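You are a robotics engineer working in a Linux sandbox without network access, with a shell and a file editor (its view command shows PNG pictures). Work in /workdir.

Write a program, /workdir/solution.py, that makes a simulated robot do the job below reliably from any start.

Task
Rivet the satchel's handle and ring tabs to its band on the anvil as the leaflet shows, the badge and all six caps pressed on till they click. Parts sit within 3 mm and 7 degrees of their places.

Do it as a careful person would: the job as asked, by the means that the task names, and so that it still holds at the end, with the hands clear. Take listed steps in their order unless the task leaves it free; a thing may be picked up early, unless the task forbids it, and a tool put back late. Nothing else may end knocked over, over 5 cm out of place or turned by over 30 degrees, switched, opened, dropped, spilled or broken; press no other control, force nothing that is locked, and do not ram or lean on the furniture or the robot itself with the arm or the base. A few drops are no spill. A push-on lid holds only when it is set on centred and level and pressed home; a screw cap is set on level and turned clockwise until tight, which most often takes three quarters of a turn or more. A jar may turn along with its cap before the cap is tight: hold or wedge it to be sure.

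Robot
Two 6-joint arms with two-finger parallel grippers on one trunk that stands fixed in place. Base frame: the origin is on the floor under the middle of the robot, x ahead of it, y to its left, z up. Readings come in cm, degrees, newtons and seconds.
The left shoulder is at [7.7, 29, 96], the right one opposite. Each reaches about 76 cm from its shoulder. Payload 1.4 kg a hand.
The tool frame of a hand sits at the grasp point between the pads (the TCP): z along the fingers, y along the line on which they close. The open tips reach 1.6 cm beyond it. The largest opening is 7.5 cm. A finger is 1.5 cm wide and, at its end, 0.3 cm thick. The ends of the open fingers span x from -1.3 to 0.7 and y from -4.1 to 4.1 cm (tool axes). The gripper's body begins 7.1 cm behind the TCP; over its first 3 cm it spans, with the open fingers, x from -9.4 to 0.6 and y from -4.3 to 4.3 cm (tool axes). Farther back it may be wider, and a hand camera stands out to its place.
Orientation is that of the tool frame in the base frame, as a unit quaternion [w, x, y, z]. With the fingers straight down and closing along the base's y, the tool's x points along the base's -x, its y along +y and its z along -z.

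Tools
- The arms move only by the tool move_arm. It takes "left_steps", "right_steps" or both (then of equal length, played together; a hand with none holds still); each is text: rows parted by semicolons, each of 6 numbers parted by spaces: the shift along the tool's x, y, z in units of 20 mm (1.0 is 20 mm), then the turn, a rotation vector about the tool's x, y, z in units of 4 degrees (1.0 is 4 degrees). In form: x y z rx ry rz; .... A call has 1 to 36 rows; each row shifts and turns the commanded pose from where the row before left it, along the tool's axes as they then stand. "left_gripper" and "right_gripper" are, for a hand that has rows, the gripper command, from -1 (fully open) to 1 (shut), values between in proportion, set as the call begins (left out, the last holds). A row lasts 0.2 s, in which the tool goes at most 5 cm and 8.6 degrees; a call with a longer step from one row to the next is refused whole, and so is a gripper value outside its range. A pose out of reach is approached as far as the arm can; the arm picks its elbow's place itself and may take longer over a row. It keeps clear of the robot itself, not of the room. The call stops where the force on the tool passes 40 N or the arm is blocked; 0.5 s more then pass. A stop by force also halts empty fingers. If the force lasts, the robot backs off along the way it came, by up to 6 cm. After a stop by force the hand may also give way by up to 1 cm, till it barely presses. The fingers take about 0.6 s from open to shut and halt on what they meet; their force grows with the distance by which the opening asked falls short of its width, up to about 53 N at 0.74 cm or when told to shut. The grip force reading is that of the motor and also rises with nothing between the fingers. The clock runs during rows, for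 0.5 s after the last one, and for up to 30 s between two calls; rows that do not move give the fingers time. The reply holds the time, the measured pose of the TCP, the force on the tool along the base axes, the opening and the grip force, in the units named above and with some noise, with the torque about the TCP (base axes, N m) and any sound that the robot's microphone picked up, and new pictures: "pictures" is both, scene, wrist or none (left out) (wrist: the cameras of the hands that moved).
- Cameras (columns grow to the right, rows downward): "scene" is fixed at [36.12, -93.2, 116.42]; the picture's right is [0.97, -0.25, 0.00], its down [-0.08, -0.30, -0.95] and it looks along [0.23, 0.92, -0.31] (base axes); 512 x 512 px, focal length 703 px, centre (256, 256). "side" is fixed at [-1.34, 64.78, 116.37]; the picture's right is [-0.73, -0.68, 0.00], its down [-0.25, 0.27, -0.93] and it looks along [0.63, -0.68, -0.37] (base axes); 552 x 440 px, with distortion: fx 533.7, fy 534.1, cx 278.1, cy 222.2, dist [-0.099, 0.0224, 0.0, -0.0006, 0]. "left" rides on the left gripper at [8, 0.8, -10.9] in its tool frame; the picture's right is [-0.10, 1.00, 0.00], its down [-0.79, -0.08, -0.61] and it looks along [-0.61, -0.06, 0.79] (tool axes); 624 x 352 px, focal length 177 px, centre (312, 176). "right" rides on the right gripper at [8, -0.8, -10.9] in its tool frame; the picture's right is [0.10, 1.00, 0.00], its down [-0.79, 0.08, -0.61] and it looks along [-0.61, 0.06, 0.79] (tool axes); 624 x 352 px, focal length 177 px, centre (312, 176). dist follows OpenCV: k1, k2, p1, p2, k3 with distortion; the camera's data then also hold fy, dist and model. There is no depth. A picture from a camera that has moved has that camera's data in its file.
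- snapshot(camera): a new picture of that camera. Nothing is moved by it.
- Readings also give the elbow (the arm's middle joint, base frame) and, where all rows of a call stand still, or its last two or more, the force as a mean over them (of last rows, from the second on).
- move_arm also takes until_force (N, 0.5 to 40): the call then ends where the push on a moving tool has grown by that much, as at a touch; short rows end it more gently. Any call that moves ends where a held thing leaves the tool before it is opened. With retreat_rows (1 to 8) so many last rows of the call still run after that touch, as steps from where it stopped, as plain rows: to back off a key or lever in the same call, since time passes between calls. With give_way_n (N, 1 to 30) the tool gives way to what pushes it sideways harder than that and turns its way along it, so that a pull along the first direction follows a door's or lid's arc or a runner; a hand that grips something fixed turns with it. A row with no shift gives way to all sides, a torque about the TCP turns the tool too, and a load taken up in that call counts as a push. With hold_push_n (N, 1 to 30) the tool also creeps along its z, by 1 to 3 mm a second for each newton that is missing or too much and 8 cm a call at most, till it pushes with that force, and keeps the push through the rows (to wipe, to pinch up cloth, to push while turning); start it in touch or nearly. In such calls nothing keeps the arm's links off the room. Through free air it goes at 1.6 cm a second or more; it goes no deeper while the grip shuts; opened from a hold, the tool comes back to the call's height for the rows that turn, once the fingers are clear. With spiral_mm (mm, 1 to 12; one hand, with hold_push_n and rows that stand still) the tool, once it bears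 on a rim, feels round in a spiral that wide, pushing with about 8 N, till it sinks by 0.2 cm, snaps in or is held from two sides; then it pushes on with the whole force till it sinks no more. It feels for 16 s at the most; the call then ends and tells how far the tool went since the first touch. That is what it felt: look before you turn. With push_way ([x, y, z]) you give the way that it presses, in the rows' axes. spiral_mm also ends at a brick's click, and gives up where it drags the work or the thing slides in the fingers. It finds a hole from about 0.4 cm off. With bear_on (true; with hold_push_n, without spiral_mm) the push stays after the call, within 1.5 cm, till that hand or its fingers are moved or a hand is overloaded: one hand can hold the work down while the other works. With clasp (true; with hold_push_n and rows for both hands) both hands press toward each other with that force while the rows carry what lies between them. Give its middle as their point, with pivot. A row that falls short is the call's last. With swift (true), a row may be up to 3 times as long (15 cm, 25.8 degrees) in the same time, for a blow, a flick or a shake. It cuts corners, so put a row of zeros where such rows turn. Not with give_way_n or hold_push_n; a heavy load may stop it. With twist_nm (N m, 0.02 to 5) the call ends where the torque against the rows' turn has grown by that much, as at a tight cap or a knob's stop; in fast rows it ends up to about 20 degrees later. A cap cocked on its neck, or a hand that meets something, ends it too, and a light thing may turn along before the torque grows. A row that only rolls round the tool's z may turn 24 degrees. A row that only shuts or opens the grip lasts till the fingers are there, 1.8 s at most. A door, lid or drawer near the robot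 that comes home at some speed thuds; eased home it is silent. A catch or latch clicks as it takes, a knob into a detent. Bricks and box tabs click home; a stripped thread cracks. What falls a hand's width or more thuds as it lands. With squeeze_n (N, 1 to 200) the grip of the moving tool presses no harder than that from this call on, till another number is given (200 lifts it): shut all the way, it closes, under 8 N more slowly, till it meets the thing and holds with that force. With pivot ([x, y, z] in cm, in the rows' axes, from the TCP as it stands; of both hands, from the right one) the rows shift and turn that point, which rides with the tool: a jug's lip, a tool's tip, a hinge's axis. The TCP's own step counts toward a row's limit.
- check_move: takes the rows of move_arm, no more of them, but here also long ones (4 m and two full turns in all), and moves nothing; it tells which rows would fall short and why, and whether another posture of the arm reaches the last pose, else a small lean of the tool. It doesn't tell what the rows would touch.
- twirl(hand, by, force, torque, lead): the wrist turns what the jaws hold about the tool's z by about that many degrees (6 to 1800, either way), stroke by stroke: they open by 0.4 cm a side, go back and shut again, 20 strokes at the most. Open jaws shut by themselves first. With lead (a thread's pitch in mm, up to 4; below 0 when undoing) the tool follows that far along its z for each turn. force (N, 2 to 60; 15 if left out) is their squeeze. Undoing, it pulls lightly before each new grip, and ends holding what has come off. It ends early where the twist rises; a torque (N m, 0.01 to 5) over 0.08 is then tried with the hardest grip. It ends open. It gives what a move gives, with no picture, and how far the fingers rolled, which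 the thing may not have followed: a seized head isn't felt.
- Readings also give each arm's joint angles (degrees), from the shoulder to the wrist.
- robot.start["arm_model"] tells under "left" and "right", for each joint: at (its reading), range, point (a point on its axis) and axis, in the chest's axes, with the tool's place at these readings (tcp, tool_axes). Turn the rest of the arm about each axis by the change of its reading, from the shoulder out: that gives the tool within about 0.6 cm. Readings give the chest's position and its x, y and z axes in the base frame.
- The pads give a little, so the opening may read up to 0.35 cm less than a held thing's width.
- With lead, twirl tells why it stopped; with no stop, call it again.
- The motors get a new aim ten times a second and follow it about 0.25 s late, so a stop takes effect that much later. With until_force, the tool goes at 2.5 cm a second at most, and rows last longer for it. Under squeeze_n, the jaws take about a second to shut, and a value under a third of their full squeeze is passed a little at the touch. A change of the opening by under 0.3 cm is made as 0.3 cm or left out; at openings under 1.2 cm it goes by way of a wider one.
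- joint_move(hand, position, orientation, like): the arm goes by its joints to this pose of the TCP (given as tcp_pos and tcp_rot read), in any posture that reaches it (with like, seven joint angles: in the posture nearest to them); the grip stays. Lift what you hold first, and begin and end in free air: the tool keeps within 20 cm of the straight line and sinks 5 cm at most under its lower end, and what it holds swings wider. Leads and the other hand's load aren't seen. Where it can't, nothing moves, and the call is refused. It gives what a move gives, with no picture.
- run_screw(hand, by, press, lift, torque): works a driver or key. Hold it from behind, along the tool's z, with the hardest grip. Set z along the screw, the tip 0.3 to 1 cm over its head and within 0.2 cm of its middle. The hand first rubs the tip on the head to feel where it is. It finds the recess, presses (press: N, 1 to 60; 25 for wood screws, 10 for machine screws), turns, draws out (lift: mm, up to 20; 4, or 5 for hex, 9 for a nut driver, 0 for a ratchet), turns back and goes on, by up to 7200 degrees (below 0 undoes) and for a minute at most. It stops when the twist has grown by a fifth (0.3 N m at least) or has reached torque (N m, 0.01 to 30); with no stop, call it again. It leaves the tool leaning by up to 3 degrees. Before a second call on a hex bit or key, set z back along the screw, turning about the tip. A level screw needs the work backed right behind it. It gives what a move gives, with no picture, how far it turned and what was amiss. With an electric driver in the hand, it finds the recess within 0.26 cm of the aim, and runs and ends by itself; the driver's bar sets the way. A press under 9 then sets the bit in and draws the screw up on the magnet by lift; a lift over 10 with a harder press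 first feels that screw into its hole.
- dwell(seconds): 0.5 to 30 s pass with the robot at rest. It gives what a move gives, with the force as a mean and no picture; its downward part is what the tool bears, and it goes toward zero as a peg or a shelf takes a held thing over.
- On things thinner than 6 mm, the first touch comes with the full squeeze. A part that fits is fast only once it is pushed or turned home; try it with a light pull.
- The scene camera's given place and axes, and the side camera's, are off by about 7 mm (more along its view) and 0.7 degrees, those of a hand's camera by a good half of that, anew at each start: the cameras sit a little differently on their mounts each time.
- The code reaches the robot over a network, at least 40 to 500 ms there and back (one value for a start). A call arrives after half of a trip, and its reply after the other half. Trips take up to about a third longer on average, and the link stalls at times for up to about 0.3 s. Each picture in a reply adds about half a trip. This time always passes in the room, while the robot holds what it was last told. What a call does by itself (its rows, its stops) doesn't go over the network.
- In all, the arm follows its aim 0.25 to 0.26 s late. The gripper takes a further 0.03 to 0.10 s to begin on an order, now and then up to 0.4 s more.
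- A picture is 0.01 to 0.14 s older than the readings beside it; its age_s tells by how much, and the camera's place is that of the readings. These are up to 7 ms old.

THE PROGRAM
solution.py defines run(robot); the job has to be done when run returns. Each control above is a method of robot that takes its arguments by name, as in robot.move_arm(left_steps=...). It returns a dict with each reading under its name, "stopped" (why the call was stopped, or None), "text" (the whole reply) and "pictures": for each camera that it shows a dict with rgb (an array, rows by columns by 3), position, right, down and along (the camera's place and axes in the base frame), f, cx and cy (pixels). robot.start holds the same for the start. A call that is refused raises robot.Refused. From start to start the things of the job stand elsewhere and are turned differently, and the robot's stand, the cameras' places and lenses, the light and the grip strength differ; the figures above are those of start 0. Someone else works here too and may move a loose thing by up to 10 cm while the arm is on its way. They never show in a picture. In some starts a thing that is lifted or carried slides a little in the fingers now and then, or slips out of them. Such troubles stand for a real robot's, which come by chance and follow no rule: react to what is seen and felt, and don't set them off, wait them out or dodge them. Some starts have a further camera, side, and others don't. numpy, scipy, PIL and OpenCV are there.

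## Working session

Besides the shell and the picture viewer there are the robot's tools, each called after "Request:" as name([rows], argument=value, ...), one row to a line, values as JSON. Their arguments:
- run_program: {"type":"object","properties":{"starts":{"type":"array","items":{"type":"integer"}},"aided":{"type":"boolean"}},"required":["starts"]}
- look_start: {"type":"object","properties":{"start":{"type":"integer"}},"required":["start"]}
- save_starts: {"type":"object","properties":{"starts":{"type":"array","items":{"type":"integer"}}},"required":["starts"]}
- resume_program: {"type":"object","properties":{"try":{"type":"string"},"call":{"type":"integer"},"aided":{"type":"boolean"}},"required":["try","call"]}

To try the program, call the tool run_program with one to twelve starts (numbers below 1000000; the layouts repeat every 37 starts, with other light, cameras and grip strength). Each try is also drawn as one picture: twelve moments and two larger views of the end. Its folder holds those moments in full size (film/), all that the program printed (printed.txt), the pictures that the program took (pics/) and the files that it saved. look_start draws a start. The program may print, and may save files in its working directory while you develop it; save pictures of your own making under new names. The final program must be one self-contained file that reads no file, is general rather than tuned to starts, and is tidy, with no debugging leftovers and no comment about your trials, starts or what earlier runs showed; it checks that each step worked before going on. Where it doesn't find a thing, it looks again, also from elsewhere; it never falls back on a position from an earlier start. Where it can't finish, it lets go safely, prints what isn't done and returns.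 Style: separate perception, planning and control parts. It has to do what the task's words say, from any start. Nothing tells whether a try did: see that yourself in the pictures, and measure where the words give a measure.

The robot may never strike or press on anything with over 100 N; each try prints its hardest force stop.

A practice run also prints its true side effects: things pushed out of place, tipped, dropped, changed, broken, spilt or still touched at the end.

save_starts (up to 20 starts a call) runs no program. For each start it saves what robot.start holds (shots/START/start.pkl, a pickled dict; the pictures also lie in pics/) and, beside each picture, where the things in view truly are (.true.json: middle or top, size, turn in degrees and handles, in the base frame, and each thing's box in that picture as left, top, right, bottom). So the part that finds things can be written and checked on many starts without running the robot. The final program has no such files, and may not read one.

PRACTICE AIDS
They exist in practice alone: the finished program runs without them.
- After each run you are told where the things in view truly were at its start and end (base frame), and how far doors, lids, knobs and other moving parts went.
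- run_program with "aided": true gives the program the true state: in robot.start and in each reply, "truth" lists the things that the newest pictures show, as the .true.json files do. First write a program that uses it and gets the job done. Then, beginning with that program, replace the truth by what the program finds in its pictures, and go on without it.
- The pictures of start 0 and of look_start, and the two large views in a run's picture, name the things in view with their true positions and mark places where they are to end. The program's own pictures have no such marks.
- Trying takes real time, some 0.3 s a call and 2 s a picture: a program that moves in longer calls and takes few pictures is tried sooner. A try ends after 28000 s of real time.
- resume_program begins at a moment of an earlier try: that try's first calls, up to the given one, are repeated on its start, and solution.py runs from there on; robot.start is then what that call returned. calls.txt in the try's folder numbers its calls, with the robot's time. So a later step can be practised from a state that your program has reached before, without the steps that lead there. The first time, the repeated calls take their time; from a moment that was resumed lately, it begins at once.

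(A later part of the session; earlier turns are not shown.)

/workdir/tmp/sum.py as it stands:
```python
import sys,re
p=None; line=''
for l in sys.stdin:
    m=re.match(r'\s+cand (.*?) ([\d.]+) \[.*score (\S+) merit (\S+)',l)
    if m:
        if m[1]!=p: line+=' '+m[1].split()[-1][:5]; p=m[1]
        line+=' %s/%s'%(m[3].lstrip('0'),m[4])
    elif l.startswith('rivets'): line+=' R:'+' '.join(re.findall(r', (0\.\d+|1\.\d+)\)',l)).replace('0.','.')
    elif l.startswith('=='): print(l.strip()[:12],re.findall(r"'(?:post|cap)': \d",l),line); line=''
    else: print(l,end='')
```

```bash
cd /workdir && diff tmp/src_ctx8a/50_hands.py src/50_hands.py; diff tmp/src_ctx8a/40_arm.py src/40_arm.py; python3 dev/sum.py 040 | cut -c1-260
```

```text
20a21
>         self.hold = None  # the pose of the held part in the tool frame since it last slid
70c71
<     def see(self):
---
>     def see(self, trust=1.0):
72c73
<         self.arm.drift = view.slack.copy()
---
>         self.arm.drift = self.arm.drift + trust * (view.slack - self.arm.drift)
101a103,106
>         def gap():
>             return clearance(gripper(round(grasp.opening, 1)), above(0), self.scene.standing(body))
> 
>         planned_gap = gap()
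111a117,118
>         if gap() < min(0.05, planned_gap - 0.08):
>             raise Trouble("there is no room for the fingers at the %s" % body.shape.name)
114c121
<         arm.settle(above(0), [FINGER_END * Z], 0.12)
---
>         miss = arm.settle(above(0), 0.12)
115a123,124
>         if miss > 0.5:
>             raise Trouble("the fingers do not get down to the %s" % body.shape.name)
126c135
<         self.held, self.transfer, self.width = body, transfer, arm.opening
---
>         self.held, self.hold, self.transfer, self.width = body, body.pose, transfer, arm.opening
127a137
>         self.hold = body.pose
139c149
<         """Finds how the part sits between the fingers, also if it has slid there."""
---
>         """Finds how the part sits between the fingers; tells whether it has slid there."""
141,143c151,158
<         before = self.held.pose  #D
<         track(self.held, view, self.scene.bodies())
<         print('  in hand', self.held.fits, twist_between(before, self.held.pose), 'w', self.arm.opening, terr(self.arm, self.held, view))  #D
---
>         body = self.held
>         body.pose = self.hold
>         track(body, view, self.scene.bodies())
>         print('  in hand', body.fits, twist_between(self.hold, body.pose), 'w', self.arm.opening, terr(self.arm, body, view))  #D
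>         slid = norm(apply(body.pose, body.shape.outermost) - apply(self.hold, body.shape.outermost)).max() > 0.15
>         if slid:
>             self.hold = body.pose
>         return slid
165,182c180,198
<     def dab(self, goal, gain, points, sink=0.0, look=False):
<         """Sets the held part down lightly at the goal, or as much lower as it may sink; returns how
<         far its points then are from the goal, and learns this share of the miss."""
<         target = self.carrying(goal)
<         self.arm.touch(shifted(target, -sink * Z), goal[:3, 3], self.TOUCH - 4.5 * sink, 0.3 + sink, look=look)
<         self.check_grip()
<         lag = self.arm.joints - self.arm.kinematics.joints(self.arm.command(target))  #D
<         self.arm.allow_for(gain * twist_between(target, self.arm.fingers))
<         if look:
<             self.check_hold(self.see())
<         errors = apply(self.arm.fingers @ self.held.pose, points) - apply(goal, points)
<         print('   dab', np.unique(errors.round(2), axis=0).ravel(), self.arm.force.round(1), 'j', lag, *said(self.arm))  #D
<         return errors
< 
<     def find_level(self, spot):
<         """Dabs the held part on a spot of known height. A picture tells least how far off the part
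<         is, so it is then counted as slid along the line of sight until it is at that height."""
<         rise = -self.dab(spot, 0.6, [0 * Z], look=True)[0, 2]
---
>     def dab(self, goal, gain, sink=0.0):
>         """Sets the held part down lightly at the goal, or as much lower as it may sink, and learns
>         this share of the miss; tells whether the part came to rest there as it is held."""
>         arm, target = self.arm, self.carrying(goal)
>         smooth = arm.touch(shifted(target, -sink * Z), goal[:3, 3], self.TOUCH - 4.5 * sink, 0.3 + sink, look=True)
>         miss = twist_between(target, arm.fingers)
>         arm.allow_for(gain * miss * smooth)
>         self.watch = Watch(self.scene)
>         slid = self.check_hold(self.see(0.5))
>         print('   dab', miss[:3], 'seen', twist_between(goal, VV[-1].fingers @ self.held.pose), 'h %.2f' % self.height(), arm.force.round(1), *said(arm))  #D
>         return smooth and norm(miss[:2]) < 0.6 and not (slid and self.held.shape.radius < 2.2)
> 
>     def height(self):
>         """How high the held part is by the joints' readings alone, which tell small changes best."""
>         return apply(self.arm.eye.fingers(self.arm.joints), self.hold[:3, 3])[2]
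> 
>     def count_level(self, level):
>         """Counts the held part as slid along the line of sight until it is at this height; a picture
>         tells least how far off it is."""
183a200
>         rise = level - apply(fingers, body.place)[2]
186c203
<         body.pose = shifted(body.pose, (*shift[:2], rise) @ fingers[:3, :3])
---
>         self.hold = body.pose = shifted(body.pose, (*shift[:2], rise) @ fingers[:3, :3])
189,191c206,235
<     def feel_for(self, entry, points, depth, sink, beside=None):
<         """Dabs round entry() until these points of the held part have entered by this depth. If that
<         is little, a dab beside the entry tells first how high the part stands when it has missed."""
---
>     def feel_round(self, entry, sink, has_entered, first):
>         """Dabs along a stretch of a spiral round entry(); tells whether the held part has entered."""
>         for attempt in range(first, first + 8):
>             offset = 0.035 * np.sqrt(attempt) * np.array([np.cos(2.4 * attempt), np.sin(2.4 * attempt), 0])
>             if not self.dab(shifted(entry(), offset), max(0.25, 0.6 / (1 + 0.5 * (attempt - first))), sink):
>                 break
>             if has_entered():
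>                 print('  DABS', self.held.shape.name, self.arm.hand, attempt + 1)  #D
>                 return True
>         return False
> 
>     def thread(self, entry, ends):
>         """Feels for the posts' tips at entry() until these ends of the held part are well over them."""
>         def has_entered():
>             errors = apply(self.arm.fingers @ self.held.pose, ends) - apply(entry(), ends)
>             print('    ends', errors.ravel())  #D
>             return errors[:, 2].max() < -0.25
> 
>         for first in range(0, 32, 8):
>             self.come_down(entry, 0.4)
>             if self.feel_round(entry, 0.45, has_entered, first):
>                 return
>         raise Trouble("the %s does not go over its posts" % self.held.shape.name)
> 
>     def insert(self, entry, depth):
>         """Feels for entry() until the held part sinks by about this depth. A dab beside the entry
>         tells first how high the part stands when it has missed."""
>         place = entry()[:3, 3]
>         outward = unit((place - self.arm.kinematics.base) * [1, 1, 0])
>         beside = 0.45 * outward * (1 if outward @ (self.scene.anvil.place - place) > 0.5 else -1)
193,201c237,242
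<             self.come_down(lambda: shifted(entry(), 0 * X if beside is None else beside), 0.4)
<             if beside is not None:
<                 self.find_level(shifted(entry(), beside))
<             for attempt in range(first, first + 8):
<                 turn = 2.4 * attempt
<                 offset = 0.03 * np.sqrt(attempt) * np.array([np.cos(turn), np.sin(turn), 0])
<                 gain = max(0.25, 0.6 / (1 + 0.5 * (attempt - first)))
<                 if self.dab(shifted(entry(), offset), gain, points, sink, beside is None)[:, 2].max() < -depth:
<                     print('  DABS', self.held.shape.name, self.arm.hand, attempt + 1)  #D
---
>             self.come_down(lambda: shifted(entry(), beside), 0.4)
>             if self.dab(shifted(entry(), beside), 0.6):
>                 self.count_level(place[2])
>                 rim = self.height()
>                 if first == 0 and self.held.shape is BADGE: badge_map(self, entry, rim)  #D
>                 if self.feel_round(entry, depth + 0.05, lambda: 0.55 < (rim - self.height()) / depth < 2, first):
227c268
<         self.arm.settle(self.carrying(shifted(goal, 0.05 * Z)), [FINGER_END * Z], 0.4, 0.06, 4)
---
>         self.arm.settle(self.carrying(shifted(goal, 0.05 * Z)), 0.4, 0.06, 4)
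82,83c82,83
<         """The aim lifted until these corners of the tool frame are above the floor, and drawn in
<         if that is out of reach."""
---
>         """The aim lifted until these corners of the tool frame are above the floor, drawn in if
>         that is out of reach, and kept off the trunk."""
88c88,92
<             if self.kinematics.joints(aim)[2] > 30:
---
>             if self.kinematics.joints(aim)[2] < 30:
>                 aim = shifted(aim, 0.25 * inward)
>             elif self.kinematics.trunk_gap(aim) < 2:
>                 aim = shifted(aim, (0.25, 0, 0.15))
>             else:
90d93
<             aim = shifted(aim, 0.25 * inward)
127,128c130,132
<     def settle(self, target, points, across, height=0.08, tries=8):
<         """Shifts about until points of the tool frame are near their places at the target."""
---
>     def settle(self, target, across, height=0.08, tries=8):
>         """Shifts about until the fingertips are near their place at the target, or meet something;
>         returns how far they are from there."""
130c134
<             errors = apply(self.fingers, points) - apply(target, points)
---
>             error = apply(self.fingers, FINGER_END * Z) - apply(target, FINGER_END * Z)
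132,136c136,139
<             if norm(errors[:, :2]).max() < across * slack and abs(errors[:, 2]).max() < height * slack:
<                 return True
<             if attempt < tries:
<                 self.reach(target, 0.5)
<         return False
---
>             near = norm(error[:2]) < across * slack and abs(error[2]) < height * slack
>             if near or attempt == tries or norm(self.force) > 7:
>                 return norm(error)
>             self.reach(target, 0.5)
154c157
<         the fingers do, as friction holds them back both ways."""
---
>         the fingers do, as friction holds them back both ways. Tells whether that went smoothly."""
157,158c160,162
<         self.play([*self.line(self.aim, rise, 0.8), *self.line(rise, top, 0.5), *self.line(top, above, 0.6),
<                    *self.line(above, down, 0.2), *self.line(down, self.pushing(target, point, force), 0.3)], **options)
---
>         return self.play([*self.line(self.aim, rise, 0.8), *self.line(rise, top, 0.5), *self.line(top, above, 0.6),
>                           *self.line(above, down, 0.2), *self.line(down, self.pushing(target, point, force), 0.3)],
>                          **options)
170,171c174,176
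<         """Makes later moves end less far by this twist, as far as it is level."""
<         self.aim = nudged(self.aim, error * [1, 1, 0, 0, 0, 1])
---
>         """Makes later moves end less far by this twist, as far as it is level and small."""
>         limits = np.array([0.2, 0.2, 0, 0, 0, 0.6])
>         self.aim = nudged(self.aim, np.clip(error, -limits, limits))
== start0 steps 4 call 387 real 1269 | relays 2 lost 0 refused 0 | dabs p4 p3 p3 p5 p2 p2 s5 b4 b1 b17 b27 b1 b5 b1 | snaps bNO33 bNO33 bNO36 bNO36 bNO39
    a post astray@80; the badge does not go into its place@497; the badge does not go into its place@626; a badge astray@704; a badge astray@722
        if s.n==LIMIT: raise RuntimeError('call limit')
    RuntimeError: call limit
== start1 steps 4 call 344 real 1190 | relays 0 lost 0 refused 0 | dabs p4 p2 p25 p1 p3 p3 p2 s5 b6 b32 | snaps bNO39
    a post astray@177; the badge does not go into its place@405; the badge does not go into its place@476; the badge does not go into its place@549; the badge does not go into its place@623; the badge does not go into its place@699; the badge does not go into 
        if s.n==LIMIT: raise RuntimeError('call limit')
    RuntimeError: call limit
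== start2 steps 9 call 629 real 2600 | relays 1 lost 1 refused 0 | dabs p20 p2 p3 p8 p4 p2 s10 b6 b5 b26 b2 b1 b1 r1 r1 h13 | snaps bNO39 bNO39 bNO39 bNO39 tipb20
    the left arm was stopped on its way@271; a strip astray@272; the badge does not go into its place@506; a handle astray@674
    TRAVEL ['stopped in row 8 (left hand): the held thing left the tool; the commanded pose is now the measured one']
        if s.n==LIMIT: raise RuntimeError('call limit')
    RuntimeError: call limit
== start3 steps 7 call 458 real 1592 | relays 1 lost 0 refused 0 | dabs p28 p2 p4 p3 p3 p3 s9 b4 b2 b2 b10 r1 r1 h2 | snaps bNO39 bNO39 tipb25
    a handle astray@491
        if s.n==LIMIT: raise RuntimeError('call limit')
    RuntimeError: call limit
== start4 steps 4 call 317 real 1201 | relays 0 lost 1 refused 5 | dabs p4 p4 p2 p3 p1 p3 s9 b5 b2 b1 | snaps bNO39 bNO20
    the badge does not go into its place@392; a badge astray@414; a badge astray@465; a badge astray@489; a badge astray@514; a badge astray@535; the right arm was stopped on its way@540; a badge astray@565
    TRAVEL ["right hand out of reach, approached as far as the arm can: row 23 (row 23: the arm would meet the robot's body; short by 0.6 cm and 0.0 degrees)"]
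    Stopped: the badge at 0.0 cm from the anvil's middle does not stay in its place.
== start5 steps 4 call 319 real 1368 | relays 0 lost 0 refused 0 | dabs p3 p4 p3 p4 p3 p2 s4 b2 b18 b23 b22 | snaps bNO20 bNO20
    a badge astray@461; a badge astray@471; a badge astray@557; a badge astray@643; a badge astray@723; a badge astray@805; a badge astray@893
        if s.n==LIMIT: raise RuntimeError('call limit')
    RuntimeError: call limit
    TRAVEL ["left hand out of reach, approached as far as the arm can: row 9 (row 9: the arm can't take that pose from this posture; short by 2.9 cm and 3.0 degrees)"]
== start8 steps 7 call 581 real 2477 | relays 1 lost 0 refused 0 | dabs p3 p3 p2 p8 p2 p4 s7 b9 b1 b1 b1 b10 r1 r1 h7 | snaps bNO39 bNO39 bNO39 tipb29
    the badge does not go into its place@368; the badge does not go into its place@451; a handle astray@613
        if s.n==LIMIT: raise RuntimeError('call limit')
    RuntimeError: call limit
    TRAVEL ['left hand out of reach, approached as far as the arm can: row 7 (row 7: joint 4 at its end (1 is at the shoulder); short by 1.0 cm and 3.0 degrees)']
== start9 steps 7 call 336 real 1110 | relays 0 lost 0 refused 0 | dabs p3 p2 p4 p4 p3 p3 s5 b3 b5 r1 r1 h3 | snaps b33
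    a handle astray@365; no handle can be taken up@852
        if s.n==LIMIT: raise RuntimeError('call limit')
    RuntimeError: call limit
== start13 steps 14 call 803 real 3452 | relays 2 lost 0 refused 12 | dabs p2 p2 p2 p2 p7 p3 s4 b5 b2 b25 b3 b2 b3 r1 r1 h1 c2 c2 c2 c1 c9 c1 c1 | snaps bNO39 bNO39 bNO39 bNO39 tipb33 c20 c20 c25 c29 cNO39 c33 c20
    the badge does not go into its place@424
== start16 steps 17 call 436 real 1293 | relays 2 lost 0 refused 13 | dabs p7 p15 p6 p3 p3 p3 | snaps 
    a post astray@71; a post astray@198; the right arm was stopped on its way@203; a cap astray@296; no hand gets at a cap@347; no hand gets at a cap@361; no hand gets at a cap@376; no hand gets at a cap@391; no hand gets at a cap@406; no hand gets at a cap@42
    TRAVEL ["stopped in row 23 (right hand): the arm was blocked (arm near the robot's body); the commanded pose is now the measured one"]
    Stopped: no hand gets at a cap.
== start25 steps 0  | relays 1 lost 0 refused 0 | dabs p3 p2 p4 | snaps 
    the post at 12.1 cm from the anvil's middle cannot be looked; the post at 12.1 cm from the anvil's middle cannot be looked; the post at 12.1 cm from the anvil's middle cannot be looked; the post at 12.1 cm from the anvil's middle cannot be looked; the post
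    Stopped: the post at 12.1 cm from the anvil's middle cannot be looked at.
== start31 steps 8 call 345 real 1642 | relays 0 lost 0 refused 0 | dabs p2 p2 p3 p1 p3 | snaps 
    a post astray@141; no hand gets at a post@295; no hand gets at a post@303; no hand gets at a post@310; no hand gets at a post@317; no hand gets at a post@324; no hand gets at a post@331; no hand gets at a post@338
    Stopped: no hand gets at a post.
```

```bash
cd /workdir && python3 dev/sum.py 042 | cut -c1-420; cat dev/sum.py | head -40; ls runs | tail -30
```

```text
== start0 steps 8 call 880 real 4997 | relays 3 lost 0 refused 0 | dabs p2 p2 p1 p8 p3 p1 p5 p4 p1 p5 p3 s4 s14 b1 | snaps 
    the post does not go into its place@227; a post astray@252; the post does not go into its place@479; the strip does not go over the posts@816
        if s.n==LIMIT: raise RuntimeError('call limit')
    RuntimeError: call limit
    TRAVEL ["left hand out of reach, approached as far as the arm can: row 3 (row 3: the arm can't take that pose from this posture; short by 0.4 cm and 0.0 degrees)"]
== start1 steps 0  | relays 0 lost 0 refused 0 | dabs p4 p4 | snaps 
    a post astray@206; the post does not go into its place@418; the post does not go into its place@486; the post does not go into its place@559; the post does not go into its place@627; the post does not go into its place@701; the post does not go into its place@769
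    Stopped: the post does not go into its place.
== start2 steps 7 call 506 real 2507 | relays 1 lost 0 refused 0 | dabs p5 p7 p2 p5 p12 p5 s4 b1 b2 | snaps 
    the post does not go into its place@248; a post astray@282; the post does not go into its place@334; the badge does not go into its place@569; the badge does not go into its place@642; a badge astray@713; a badge astray@722; a badge astray@745; a badge astray@850
        if s.n==LIMIT: raise RuntimeError('call limit')
    RuntimeError: call limit
== start3 steps 7 call 423 real 2027 | relays 1 lost 0 refused 0 | dabs p2 p10 p5 p5 p1 p3 s25 b4 b1 r1 r1 h17 | snaps tipb29
    the handle does not go over its posts@456; a handle astray@508
        if s.n==LIMIT: raise RuntimeError('call limit')
    RuntimeError: call limit
    TRAVEL ['left hand out of reach, approached as far as the arm can: row 8 (row 8: joint 6 at its end (1 is at the shoulder); short by 2.0 cm and 3.0 degrees)']
== start4 steps 5 call 475 real 3132 | relays 0 lost 0 refused 0 | dabs p4 p2 p9 p2 p3 p8 p3 p5 p2 s9 b2 | snaps 
    a post astray@331; the badge does not go into its place@556; the badge does not go into its place@651; the badge does not go into its place@745; the badge does not go into its place@836
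        if s.n==LIMIT: raise RuntimeError('call limit')
    RuntimeError: call limit
== start5 steps 6 call 332 real 1422 | relays 1 lost 0 refused 0 | dabs p2 p4 p3 p15 p8 p2 s2 s5 b1 | snaps 
    the strip does not go over the posts@258; the badge does not go into its place@382; the badge does not go into its place@478; a badge astray@501
        if s.n==LIMIT: raise RuntimeError('call limit')
    RuntimeError: call limit
== start8 steps 5 call 822 real 6845 | relays 2 lost 0 refused 0 | dabs p4 p1 p2 p2 p13 p1 p2 s6 | snaps 
    a post astray@205; a post astray@365; a post astray@511; a post astray@645; the strip does not go over the posts@899
        if s.n==LIMIT: raise RuntimeError('call limit')
    RuntimeError: call limit
== start9 steps 14 call 874 real 5776 | relays 0 lost 0 refused 0 | dabs p2 p2 p2 p1 p5 p10 s5 b1 b1 b9 r2 r1 h1 c21 c1 c2 c3 c9 c2 | snaps tipb29 c25 c20 c33 c20 c20 c20
    a post astray@168; the cap does not go into its place@734
== start16 steps 11 call 773 real 4644 | relays 3 lost 0 refused 0 | dabs p10 p2 p3 p1 p13 p5 p1 p16 s1 b1 b1 b3 r1 r1 h2 c21 c1 c13 c1 | snaps tipb20 c20 c20 c20 cNO39 tipcNO20
    the cap does not go into its place@715; a cap astray@824; the cap does not go into its place@868
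        if s.n==LIMIT: raise RuntimeError('call limit')
    RuntimeError: call limit
== start21 steps 2 call 646 real 4475 | relays 0 lost 0 refused 0 | dabs p4 p3 p10 p1 p25 p8 p1 p10 p18 p2 p13 p8 p1 p2 p10 | snaps 
    a post astray@150; the post does not go into its place@492; the post does not go into its place@766
        if s.n==LIMIT: raise RuntimeError('call limit')
    RuntimeError: call limit
== start25 steps 7 call 829 real 5747 | relays 4 lost 0 refused 0 | dabs p3 p1 p1 p4 p5 p4 p5 s5 b10 b3 b2 r1 | snaps tipb25
    the post does not go into its place@164; a post astray@277; a ring tab astray@693; no hand gets at a ring tab@848; no hand gets at a ring tab@849; no hand gets at a ring tab@850; no hand gets at a ring tab@851; no hand gets at a ring tab@852; no hand gets at a ring tab@853; no hand gets at a ring tab@854
    Stopped: no hand gets at a ring tab.
== start31 steps 10 call 893 real 6489 | relays 0 lost 0 refused 0 | dabs p13 p26 p7 p2 p2 p5 | snaps 
    the post does not go into its place@221; no post can be taken up@771; no hand gets at a strip@841; no hand gets at a strip@855; no hand gets at a strip@870; no hand gets at a strip@885
        if s.n==LIMIT: raise RuntimeError('call limit')
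    RuntimeError: call limit
    TRAVEL ['right hand out of reach, approached as far as the arm can: row 5 (row 5: the arm is stretched; short by 2.3 cm and 2.0 degrees)']
import sys,glob,re,collections
for d in sorted(glob.glob('/workdir/runs/%s_start*'%sys.argv[1]),key=lambda d:int(d.split('start')[1])):
    try: L=open(d+'/dev.txt').read().split('\n')
    except Exception: print(d,'no log'); continue
    done=[l for l in L if l.startswith('STEP DONE')]
    dabs=' '.join(l.split()[1][0]+l.split()[-1] for l in L if 'DABS' in l)
    snaps=' '.join(('' if 'HELD' in l else 'tip')+l.split()[1][0]+('' if l.split()[2]=='True' else 'NO')+l.split()[3] for l in L if l.strip().startswith('SNAP'))
    print('==',d.split('_')[1],'steps',len(done),done[-1][done[-1].index('call'):] if done else '','| relays',sum(l.startswith('RELAY') for l in L),'lost',sum(l.startswith('LOST') for l in L),'refused',sum('  refused' in l for l in L),'| dabs',dabs,'| snaps',snaps)
    T=[l[8:].replace(' is not where it should be',' astray').replace(' call ','@')[:60] for l in L if l.startswith('TROUBLE')]
    if T: print('   ','; '.join(T))
    for l in L:
        if l.startswith(('Stopped','TRAVEL')) or 'Error' in l: print('   ',l[:200])
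039_start9
040_start0
040_start1
040_start13
040_start16
040_start2
040_start25
040_start3
040_start31
040_start4
040_start5
040_start8
040_start9
041_start0
041_start1
042_start0
042_start1
042_start16
042_start2
042_start21
042_start25
042_start3
042_start31
042_start4
042_start5
042_start8
042_start9
043_start0
043_start21
043_start8
```

```bash
cd /workdir && cat src/21_shapes.py; cat dev/util.py dev/off.py dev/asm.py
```

```text
LIGHT, DARK, GOLD, RED, ANY = ("grey", 1), ("grey", -1), ("brass", 1), ("red", 1), ("rgb", 0)


class Piece:
    """A convex piece of a shape. Its look names a channel and whether it is high (1), low (-1)
    or just different (0) inside the outline; a piece with no look only hides things."""

    def __init__(self, corners, look=None, solid=True):
        self.corners, self.look = np.array(corners, float), look
        self.planes = np.unique(ConvexHull(self.corners).equations.round(6), axis=0) if solid else None

    def crossed(self, origin, points, margin):
        """How far along each sight line (1 is at the point) it enters the piece; inf if never."""
        gap = -(self.planes[:, :3] @ origin + self.planes[:, 3] - margin)
        rate = (points - origin) @ self.planes[:, :3].T
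        share = gap / np.where(abs(rate) < 1e-9, 1e-9, rate)
        enter = np.where(rate <= -1e-9, share, 0).max(1)
        return np.where(enter < np.where(rate > -1e-9, share, np.inf).min(1), enter, np.inf)


def prism(outline, *levels):
    return np.vstack([np.c_[outline, np.full(len(outline), level)] for level in levels])


def circle(radius, x=0.0, y=0.0, count=16):
    angles = np.arange(count) * 2 * np.pi / count
    return np.c_[np.cos(angles), np.sin(angles)] * radius + [x, y]


def rectangle(half_length, half_width, corner=0.0):
    signs = np.array([(1, 1), (-1, 1), (-1, -1), (1, -1)])
    centres = signs * [half_length - corner, half_width - corner]
    return np.vstack([circle(corner, *centre, count=16 if corner else 1) for centre in centres])


def turned(*profile):
    """The corners of a round piece, from (radius, height) pairs."""
    return np.vstack([prism(circle(radius), level) for radius, level in profile])


def outer_frame(view, body):
    return view.fingers @ body.pose if body.holder is view.eye else body.pose


def hidden(view, points, blockers, margin=0.0):
    """Which of the points lie behind one of the bodies."""
    result, origin = np.zeros(len(points), bool), view.camera[:3, 3]
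    for blocker in blockers:
        if blocker.holder in (None, view.eye):
            result |= blocker.shape.hides(outer_frame(view, blocker), origin, points, margin)
    return result


def outline_samples(view, body, blockers=(), spacing=2.0):
    """Yields each look with the visible points of its outlines, their pixels and outward normals."""
    placed = outer_frame(view, body)
    to_camera = inverse(view.camera) @ placed
    origin = inverse(to_camera)[:3, 3]
    margin = 1.0 / view.scale(placed[:3, 3])
    blockers = [blocker for blocker in blockers if blocker is not body]
    for piece in body.shape.pieces:
        seen = apply(to_camera, piece.corners)
        if piece.look is None or seen[:, 2].min() < 1.5:
            continue
        order = hull(view.pixels(seen))
        corners, seen = piece.corners[order], seen[order]
        sides = np.roll(view.pixels(seen), -1, 0) - view.pixels(seen)
        lengths = np.maximum(norm(sides), 1e-6)
        count = int(np.clip(lengths.sum() / spacing, 10, 700))
        run = (np.arange(count) + 0.5) / count * lengths.sum()
        side = np.searchsorted(np.cumsum(lengths), run)
        after = (side + 1) % len(corners)
        share = 1 - (np.cumsum(lengths)[side] - run) / lengths[side]
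        share = share * seen[side, 2] / (share * seen[side, 2] + (1 - share) * seen[after, 2])
        points = corners[side] + share[:, None] * (corners[after] - corners[side])
        normals = unit(sides[side])[:, ::-1] * [1, -1]
        pixels = view.pixels(apply(to_camera, points))
        keep = np.all([sample(view.clear, pixels + step * normals, cv2.INTER_NEAREST) for step in (-2, 2)], 0)
        if piece.look == GOLD and norm(placed[:3, 3] - view.fingers[:3, 3]) < 6:
            hand = Body(gripper(round(view.opening, 1), False), view.fingers)
            beside = (pixels + step * normals for step in (-0.5, 1.8))
            depths = apply(to_camera, points)[:, 2:] + 0.3
            keep = ~np.any([hidden(view, view.camera[:3, 3] + view.rays(spots) * depths, [hand], 0.03)
                            for spots in beside], 0)
        for other in body.shape.solids:
            if other is not piece and keep.any():
                if other.look == piece.look and piece.planes is not None:
                    keep &= np.isinf(other.crossed(origin, points, 0.5 * margin))
                else:
                    keep &= other.crossed(origin, points, -0.02) > 0.995
        if keep.any():
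            nearer = points + 0.4 * unit(origin - points)
            keep &= ~hidden(view, apply(placed, nearer), blockers, min(margin, 0.12))
        if keep.any():
            yield piece.look, points[keep], pixels[keep], normals[keep]


def contrast(look, inside, outside):
    """How strongly pairs of samples of a channel show an outline with this look."""
    sign = look[1]
    return np.maximum(sign * (inside - outside), 0) if sign else norm(inside - outside) / np.sqrt(3)


def trace(view, body, reach=2.0, blockers=(), noise=0.6):
    """Finds the body's outlines within about reach pixels of where its pose puts them."""
    steps = np.arange(-np.ceil(reach + 2.5), np.ceil(reach + 2.5) + 0.1, 0.5)
    found = [(np.zeros((0, 3)), np.zeros((0, 2)), np.zeros((0, 2)), np.zeros(0))]
    for look, points, pixels, normals in outline_samples(view, body, blockers):
        spots = pixels[:, None] + steps[:, None] * normals[:, None]
        sideways = normals[:, None, ::-1] * [0.7, -0.7]
        profile = sum(view.values(look[0], spots + k * sideways) for k in (-1, 0, 1)) / 3
        change = contrast(look, profile[:, :-3], profile[:, 3:])
        offsets = (steps[:-3] + steps[3:]) / 2
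        peak = np.argmax(change * np.exp(-0.5 * (offsets / reach) ** 2) * (abs(offsets) <= reach + 0.5), 1)
        near = abs(offsets - offsets[peak, None]) <= 1.6
        strength = np.max(change * near, 1) + 1e-6
        weight = np.maximum(change - 0.5 * strength[:, None], 0) * near + 1e-9
        shift = weight @ offsets / weight.sum(1)
        found.append((points, normals, pixels + shift[:, None] * normals,
                      np.where(strength > 0.04, noise * np.hypot(1, 0.08 / strength), np.inf)))
    return Sighting(view, body, *map(np.concatenate, zip(*found)))


def match_of(sightings):
    """The share of the outlines that was found where the body's pose puts them."""
    return sum(sighting.hits().sum() for sighting in sightings) / max(sum(len(s.points) for s in sightings), 8)


def least_match(sightings, body):
    """As match_of, but of the outlines that fix the body along its x or its y, whichever do worse."""
    weights = np.vstack([(sighting.linearise()[2][:, :3] @ body.pose[:3, :2]) ** 2 for sighting in sightings])
    hits = np.concatenate([sighting.hits() for sighting in sightings])
    return np.min(hits @ weights / np.maximum(weights.sum(0), 1e-9))


def edge_points(corners, spacing=0.3):
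    """Points along the edges of a convex piece."""
    solid = ConvexHull(corners)
    points = [corners[solid.vertices]]
    for face, (triangle, neighbours) in enumerate(zip(solid.simplices, solid.neighbors)):
        for opposite, other in enumerate(neighbours):
            if face < other and solid.equations[face, :3] @ solid.equations[other, :3] < 0.999:
                start, end = corners[np.delete(triangle, opposite)]
                points.append(np.linspace(start, end, int(norm(end - start) / spacing) + 2)[1:-1])
    points = np.vstack(points)
    return points[np.unique((points / (0.7 * spacing)).round(), axis=0, return_index=True)[1]]


class Shape:
    """The convex pieces of a kind of thing, in its own frame."""

    def __init__(self, name, pieces):
        self.name, self.pieces = name, pieces
        self.solids = [piece for piece in pieces if piece.planes is not None]
        self.corners = np.vstack([piece.corners for piece in pieces])
        self.outermost = self.corners[ConvexHull(self.corners).vertices]
        self.middle = (self.corners.min(0) + self.corners.max(0)) / 2
        self.radius = norm(self.corners - self.middle).max()
        self.edges = np.vstack([edge_points(piece.corners) for piece in self.solids])

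    def hides(self, placed, origin, points, margin):
        """Which of the points lie behind the shape at this pose, as seen from the origin."""
        start, ends = apply(inverse(placed), origin), apply(inverse(placed), points)
        if norm(np.cross(unit(ends - start), self.middle - start)).min() > self.radius + margin:
            return np.zeros(len(points), bool)
        return np.any([piece.crossed(start, ends, margin) < 1 for piece in self.solids], 0)

    def distance(self, points):
        """Roughly how far the nearest of the points is from the shape; below zero inside it."""
        points = points[np.all((points > self.corners.min(0) - 1.5) & (points < self.corners.max(0) + 1.5), 1)]
        return min((points @ piece.planes[:, :3].T + piece.planes[:, 3]).max(1).min(initial=1.5)
                   for piece in self.solids)


def holes(places, radius, level, look):
    return [Piece(prism(circle(radius, x), level), look, solid=False) for x in places]


def tube(path, radii, look):
    """A bent tube along a path in the x-z plane."""
    normals = unit(np.gradient(path, axis=0, edge_order=2)) @ [[0, 0, 1], [-1, 0, 0]]
    rings = [(x, 0, z) + circle(radius, count=12) @ [Y, normal]
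             for (x, z), normal, radius in zip(path, normals, radii)]
    return [Piece(np.vstack(pair), look) for pair in zip(rings, rings[1:])]
import pickle, cv2, numpy as np, glob, json, os, sys, time
np.set_printoptions(precision=3,suppress=True,linewidth=170)
def loadlog(run):
    L=pickle.load(open(run+'/log.pkl','rb'))
    for n,k,o in L:
        for p in o.get('pictures',{}).values(): p['rgb']=cv2.imdecode(p['rgb'],1)
    return L
def tile(ims,cols):
    h=max(i.shape[0] for i in ims); w=max(i.shape[1] for i in ims)
    ims=[np.pad(i if i.ndim==3 else np.dstack([i]*3),((0,h-i.shape[0]+1),(0,w-i.shape[1]+1),(0,0))) for i in ims]
    ims+=[np.zeros_like(ims[0])]*(-len(ims)%cols)
    return np.vstack([np.hstack(ims[i:i+cols]) for i in range(0,len(ims),cols)])
def out(im,f='tmp/a.png'): cv2.imwrite('/workdir/'+f,im[...,::-1] if im.ndim==3 else im)
def u8(a,lo=0,hi=1): return np.clip((a-lo)/(hi-lo)*255,0,255).astype(np.uint8)
def zoom(im,s): return cv2.resize(im,None,fx=s,fy=s,interpolation=cv2.INTER_CUBIC)
def label(im,t): im=np.ascontiguousarray(im); cv2.putText(im,str(t),(2,11),0,.4,(255,255,0),1); return im
def pic(d,n,h):
    k=sum(1 for l in open('/workdir/runs/%s/log.txt'%d) if l.startswith('## ') and 'pictures' in l and int(l.split()[1])<=n)
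    F=sorted(glob.glob('/workdir/runs/%s/pics/*.png'%d)); F=[f for f in F if '/000_' not in f]
    return cv2.imread(F[k-1])
import sys; sys.path.insert(0,'/workdir/dev')
from util import *
for f in sorted(glob.glob('/workdir/src/*.py')): exec(compile(open(f).read(),f,'exec'))
def getviews(run):
    L=loadlog(run); st=L[0][2]; eyes={h:Eye(h,st) for h in('left','right')}
    V=[View(eyes[h],o) for n,k,o in L[1:] for h in o.get('pictures',{}) if h in eyes]
    return L,eyes,V
def truth(k):
    T={}
    for f in glob.glob('/workdir/shots/%d/pics/*.true.json'%(k%37)):
        for t in json.load(open(f))['things']: T[(t['name'],tuple(t['centre']))]=t
    return list(T.values())
def rect(v,T,ea,eb,res,ch=None):
    A,B=np.meshgrid(np.arange(ea[0],ea[1],res)+res/2,np.arange(eb[1],eb[0],-res)-res/2)
    uv=v.project(apply(T,np.dstack([A,B,0*A])))
    return sample(v.raw if ch is None else channel(v.raw/v.white,ch),uv,cv2.INTER_CUBIC),sample(v.clear,uv,cv2.INTER_NEAREST)
S9=[0,1,2,3,4,5,8,14,17,22,28,35]
def draw(v,bodies,s=3,box=None,blockers=(),found=True,reach=2):
    im=zoom(v.raw,s).copy(); U=[]
    for b in bodies:
        for look,P,uv,n in outline_samples(v,b,blockers):
            U.append(uv)
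            for p in uv: cv2.circle(im,tuple(((p+.5)*s-.5).round().astype(int)),0 if s<6 else 1,(255,0,0),-1)
    if box is not None:
        if np.isscalar(box):
            c=np.vstack(U).mean(0) if U else v.project(outer_frame(v,bodies[0])[:3,3]); c=np.clip(c,box,[624-box,352-box]); box=(c[0]-box,c[1]-box,c[0]+box,c[1]+box)
        x0,y0,x1,y1=[int(a)*s for a in box]; im=im[y0:y1,x0:x1]
    return im
def calib(V):
    eyes=list({v.eye:0 for v in V})
    marks,S=calibrate_on_spots(V); A=Body(ANVIL,Plan(V,.25,(22,-36),(72,42)).search(*PATTERNS[ANVIL])[0][1],(1,1,.0,0,0,2))
    for r in (4,3): adjust([trace(v,A,r) for v in V],[A],tolerance=r/2)
    for r in (3,2,1.5,1.5):
        T=[trace(v,A,r,noise=1) for v in V]; adjust(S+T,[A]+marks,V,eyes,tolerance=r/3)
    return A,marks,S,T
def facing(v,o,ext,res,ch=None):
    d=unit(o-v.camera[:3,3]); a=unit(np.cross(d,Z)); b=np.cross(a,d)
    return rect(v,frame(o,a,b,-d),(-ext,ext),(-ext,ext),res,ch)[0]
def nearest(V,p,k):
    return sorted([v for v in V if v.shows(p+np.array([[1,1,0],[-1,-1,0],[1,-1,1],[-1,1,1]])*.7).all()],key=lambda v:-v.scale(p))[:k]
def loadC(k):
    C=pickle.load(open('/workdir/tmp/C.pkl','rb'))[k]; L,eyes,V=getviews('/workdir/runs/010_start%d'%k)
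    for h in eyes: eyes[h].errors=C['errors'][h]; eyes[h].grip=C['grip'][h]
    for v,s in zip(V,C['slack']): v.slack=s; v.update()
    return eyes,V,Body(ANVIL,C['anvil'],(1,1,0,0,0,2))
def tr(k,name): return [t for t in truth(k) if name in t['name']]
def blend(V,F,ea,eb,res,power=6,top=None):
    A,B=np.meshgrid(np.arange(ea[0],ea[1],res)+res/2,np.arange(eb[1],eb[0],-res)-res/2); P=apply(F,np.dstack([A,B,0*A])); tot=wt=0
    for v in V:
        uv=v.project(P); d=v.camera[:3,3]-P; w=sample(cv2.erode(v.clear,np.ones((5,5))),uv,cv2.INTER_NEAREST)*(v.scale(P)/10*np.clip(unit(d)@F[:3,2],0,1))**power*(((P-v.camera[:3,3])@v.camera[:3,2])>2)
        tot=tot+w[...,None]*sample(v.raw,uv,cv2.INTER_CUBIC)/v.white; wt=wt+w
    return tot/np.maximum(wt,1e-12)[...,None]
def ticks(im,ea,eb,res):
    im=np.ascontiguousarray(im)
    for a in range(int(np.ceil(ea[0])),int(ea[1])+1):
        x=int((a-ea[0])/res); cv2.line(im,(x,0),(x,6 if a%5 else 14),(255,255,0))
    for b in range(int(np.ceil(eb[0])),int(eb[1])+1):
        y=int((eb[1]-b)/res); cv2.line(im,(0,y),(6 if b else 14,y),(255,255,0))
    return im
SHAPES={s.name:s for s in (ANVIL,STRIP,BAND,RACK,HANDLE,TAB,BADGE,STAND,POST,CAP,BLOCK)}
def loadB(k):
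    eyes,V,A=loadC(k); C=pickle.load(open('/workdir/tmp/C.pkl','rb'))[k]
    return eyes,V,[Body(SHAPES[n],p,s) for n,p,s in C['bodies']]
def infront(v,b,sc=5): return b.shape.radius>5 or (v.shows(b.place) and v.scale(b.place)>sc and (b.place-v.camera[:3,3])@v.camera[:3,2]>3)
exec(open('/workdir/dev/harness.py').read())
print=_b.print
exec(open('/workdir/dev/dbg.py').read())
print=_b.print
import sys; exec(open('/workdir/dev/off.py').read())
d='/workdir/runs/'+sys.argv[1]; lo,hi=int(sys.argv[2]),int(sys.argv[3]); names=sys.argv[4].split(',') if len(sys.argv)>4 else ['band']; last=None
for f in sorted(glob.glob(d+'/v/*.pkl')):
    n=int(f[-8:-4])
    if not lo<=n<=hi: continue
    S=load(f); T=[t for t in S['truth'] or [] if any(m in t['name'] for m in names)]
    s=' | '.join('%s %s y%d t%d'%(t['name'][-5:],t['centre'],t['yaw'],t['tilt']) for t in T)
    if s!=last: print(n,s)
    last=s
```

```bash
cd /workdir && grep -n "PLAN badge" runs/040_start1/dev.txt | head -3; awk '/PLAN badge/{c++} c==1' runs/040_start1/dev.txt | cut -c1-150 | head -60
```

```text
209:PLAN badge at 0.0 cm from  badge [34.1  6.5 75.4]->[41.7  9.  77.2] left cost 2.4 tilt 5->5 az -77->-90 at [-0.3  0.   0.1]
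266:PLAN badge at 0.0 cm from  badge [34.1  6.5 75.4]->[41.7  9.  77.2] left cost 2.4 tilt 5->5 az -78->-90 at [-0.3  0.   0.1]
323:PLAN badge at 0.0 cm from  badge [34.   6.5 75.4]->[41.7  9.  77.2] left cost 2.4 tilt 5->5 az -78->-90 at [-0.3  0.   0.1]
PLAN badge at 0.0 cm from  badge [34.1  6.5 75.4]->[41.7  9.  77.2] left cost 2.4 tilt 5->5 az -77->-90 at [-0.3  0.   0.1]
 seen q 0.96 [ 0.02  0.1  -0.    0.    0.   -0.53] [0.96] None
 at grasp q 0.94 err [-0.07  0.07 -0.07  0.17  0.16 -0.27] [-0.9   0.31  0.39]
 shut w 1.68 of 1.76 []
  in hand [1.0] [-0.02 -0.01  0.01 -0.01  0.14  0.06] w 1.68 None
  in hand [0.96] [-0.01 -0.    0.01  0.    0.14  0.06] w 1.68 None
  in hand [1.0] [-0.01  0.01  0.01  0.03  0.07  0.09] w 1.68 None
  in hand [0.96] [-0.01 -0.    0.01 -0.    0.1   0.06] w 1.68 None
   dab [-0.09  0.01 -0.16] [-0.9  0.5  1.8] j [ 0.06  0.16  0.25 -0.2  -0.38 -0.08]
   levelled [0.01 0.1  0.13] None
   dab [0.17 0.18 0.02] [-0.2  0.1  3.5] j [-0.39 -0.08  0.08 -0.16 -0.12 -0.21]
   dab [ 0.12  0.13 -0.02] [ 0.8 -0.6  4.6] j [-0.23 -0.07  0.19 -0.3   0.01 -0.06]
   dab [0.18 0.02 0.  ] [ 0.8 -0.1  4. ] j [-0.16  0.11 -0.22 -0.08  0.02  0.01]
   dab [ 0.08 -0.05 -0.02] [-0.6  0.4  3. ] j [-0.05  0.06 -0.07 -0.17 -0.1   0.05]
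   dab [ 0.06  0.08 -0.01] [-1.   1.   2.8] j [-0.12 -0.03  0.09 -0.14  0.04  0.04]
   dab [ 0.02  0.06 -0.02] [-1.3  0.9  3.2] j [-0.07 -0.07  0.19 -0.2   0.03 -0.06]
   dab [ 0.03 -0.03 -0.02] [-0.4  0.6  2.9] j [ 0.01 -0.27  0.52 -0.68 -0.03 -0.06]
   dab [ 0.08  0.05 -0.01] [ 0.6 -0.2  3.2] j [-0.16 -0.18  0.31 -0.41 -0.13 -0.19]
  in hand [1.0] [ 0.01 -0.    0.03  0.    0.14  0.06] w 1.68 None
  in hand [1.0] [-0.01 -0.    0.02 -0.01  0.13  0.05] w 1.68 None
   dab [-0.2  -0.08 -0.02] [-1.1  0.   2.9] j [-0.   -0.08  0.28 -0.07 -0.42  0.06]
   levelled [0.   0.01 0.02] None
   dab [ 0.18  0.1  -0.02] [-0.8  0.8  2.4] j [-0.38 -0.02  0.05 -0.3  -0.29 -0.06]
   dab [0.15 0.05 0.  ] [ 1.2 -0.3  4. ] j [-0.26 -0.28  0.46 -0.71 -0.2  -0.04]
   dab [ 0.13  0.07 -0.01] [-0.1  0.1  2.7] j [-0.25 -0.33  0.59 -0.77 -0.2  -0.19]
   dab [ 0.24 -0.14  0.28] [-0.1  0.3 -0.2] j [-0.06 -0.24 -0.32  0.01 -0.09 -0.03] stopped in row 2 (left hand): the force on the tool passed its lim
   dab [ 0.09  0.16 -0.02] [ 0.5 -0.2  4.5] j [-0.31 -0.16  0.33 -0.35 -0.14 -0.12]
   dab [-0.08  0.13 -0.01] [-0.2  0.3  3.4] j [-0.13 -0.31  0.58 -0.34 -0.11 -0.03]
   dab [ 0.1   0.02 -0.01] [-0.3 -0.1  3.4] j [-0.13 -0.32  0.57 -0.81 -0.07  0.08]
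   dab [ 0.01  0.15 -0.03] [0.  0.2 3.6] j [-0.18 -0.19  0.43 -0.33  0.01 -0.06]
  in hand [1.0] [-0.01  0.    0.02 -0.    0.15  0.04] w 1.68 None
  in hand [1.0] [-0.02  0.    0.01 -0.    0.15  0.07] w 1.68 None
   dab [-0.08 -0.03 -0.03] [-0.3  0.4  2.6] j [-0.06  0.22 -0.07  0.18 -0.44 -0.19]
   levelled [0.   0.02 0.02] None
   dab [0.13 0.17 0.02] [ 0.5 -0.5  5.3] j [-0.4   0.14 -0.32  0.31 -0.23 -0.06]
   dab [0.14 0.09 0.  ] [-1.2  0.8  2.9] j [-0.29  0.22 -0.42  0.33 -0.22 -0.27]
   dab [ 0.03 -0.02  0.05] [-0.6  0.2  2.6] j [-0.14  0.05 -0.24  0.23 -0.34 -0.11]
   dab [-0.02 -0.12  0.02] [-0.7  0.6  2.8] j [ 0.03 -0.14  0.17 -0.27 -0.27  0.02]
   dab [ 0.12  0.03 -0.  ] [-1.1  0.9  3.4] j [-0.18  0.05 -0.09 -0.07 -0.13 -0.16]
   dab [-0.12 -0.13  0.02] [-0.4  0.3  3. ] j [ 0.13 -0.29  0.43 -0.37 -0.26  0.07]
   dab [-0.06 -0.1   0.04] [-0.3  0.1  3.4] j [ 0.01 -0.23  0.27 -0.25 -0.37  0.02]
   dab [0.02 0.01 0.02] [ 0.6 -0.8  4.3] j [-0.13 -0.11  0.13 -0.12 -0.25 -0.22]
  in hand [1.0] [-0.01 -0.    0.02 -0.02  0.17  0.04] w 1.68 None
  in hand [1.0] [-0.01 -0.    0.02 -0.03  0.18 -0.  ] w 1.68 None
   dab [-0.21 -0.03 -0.02] [-0.4 -0.1  3.6] j [ 0.05 -0.06  0.25  0.04 -0.38  0.1 ]
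   levelled [0.   0.01 0.02] None
   dab [0.1  0.07 0.02] [ 0.2 -0.3  5.5] j [-0.28  0.05 -0.15  0.08 -0.28 -0.11]
   dab [ 0.14  0.15 -0.  ] [0.3 0.2 4.8] j [-0.29 -0.08  0.16 -0.25 -0.05 -0.16]
   dab [-0.03  0.03  0.  ] [ 0.2 -0.7  5.4] j [-0.1   0.1  -0.18  0.28 -0.2   0.02]
   dab [ 0.11 -0.12 -0.01] [ 0.5 -0.   3.6] j [-0.02  0.05 -0.1  -0.23 -0.2  -0.21]
   dab [0.09 0.13 0.01] [-0.3  0.2  4.7] j [-0.21  0.05 -0.1   0.1   0.   -0.09]
   dab [-0.14 -0.09 -0.02] [ 0.7 -0.3  4.8] j [ 0.17  0.03 -0.01  0.14 -0.1  -0.01]
   dab [ 0.29 -0.06  0.  ] [ 1.4 -0.7  4.5] j [-0.1  -0.07  0.1  -0.71  0.09 -0.21]
   dab [-0.04  0.14 -0.03] [-0.3  0.7  4.9] j [-0.11  0.06 -0.01  0.22  0.04 -0.03]
TROUBLE the badge does not go into its place call 405
  in hand [1.0] [-0.   -0.    0.03 -0.02  0.26 -0.03] w 1.68 None
  in hand [1.0] [-0.01 -0.    0.02 -0.03  0.24 -0.03] w 1.68 None
```

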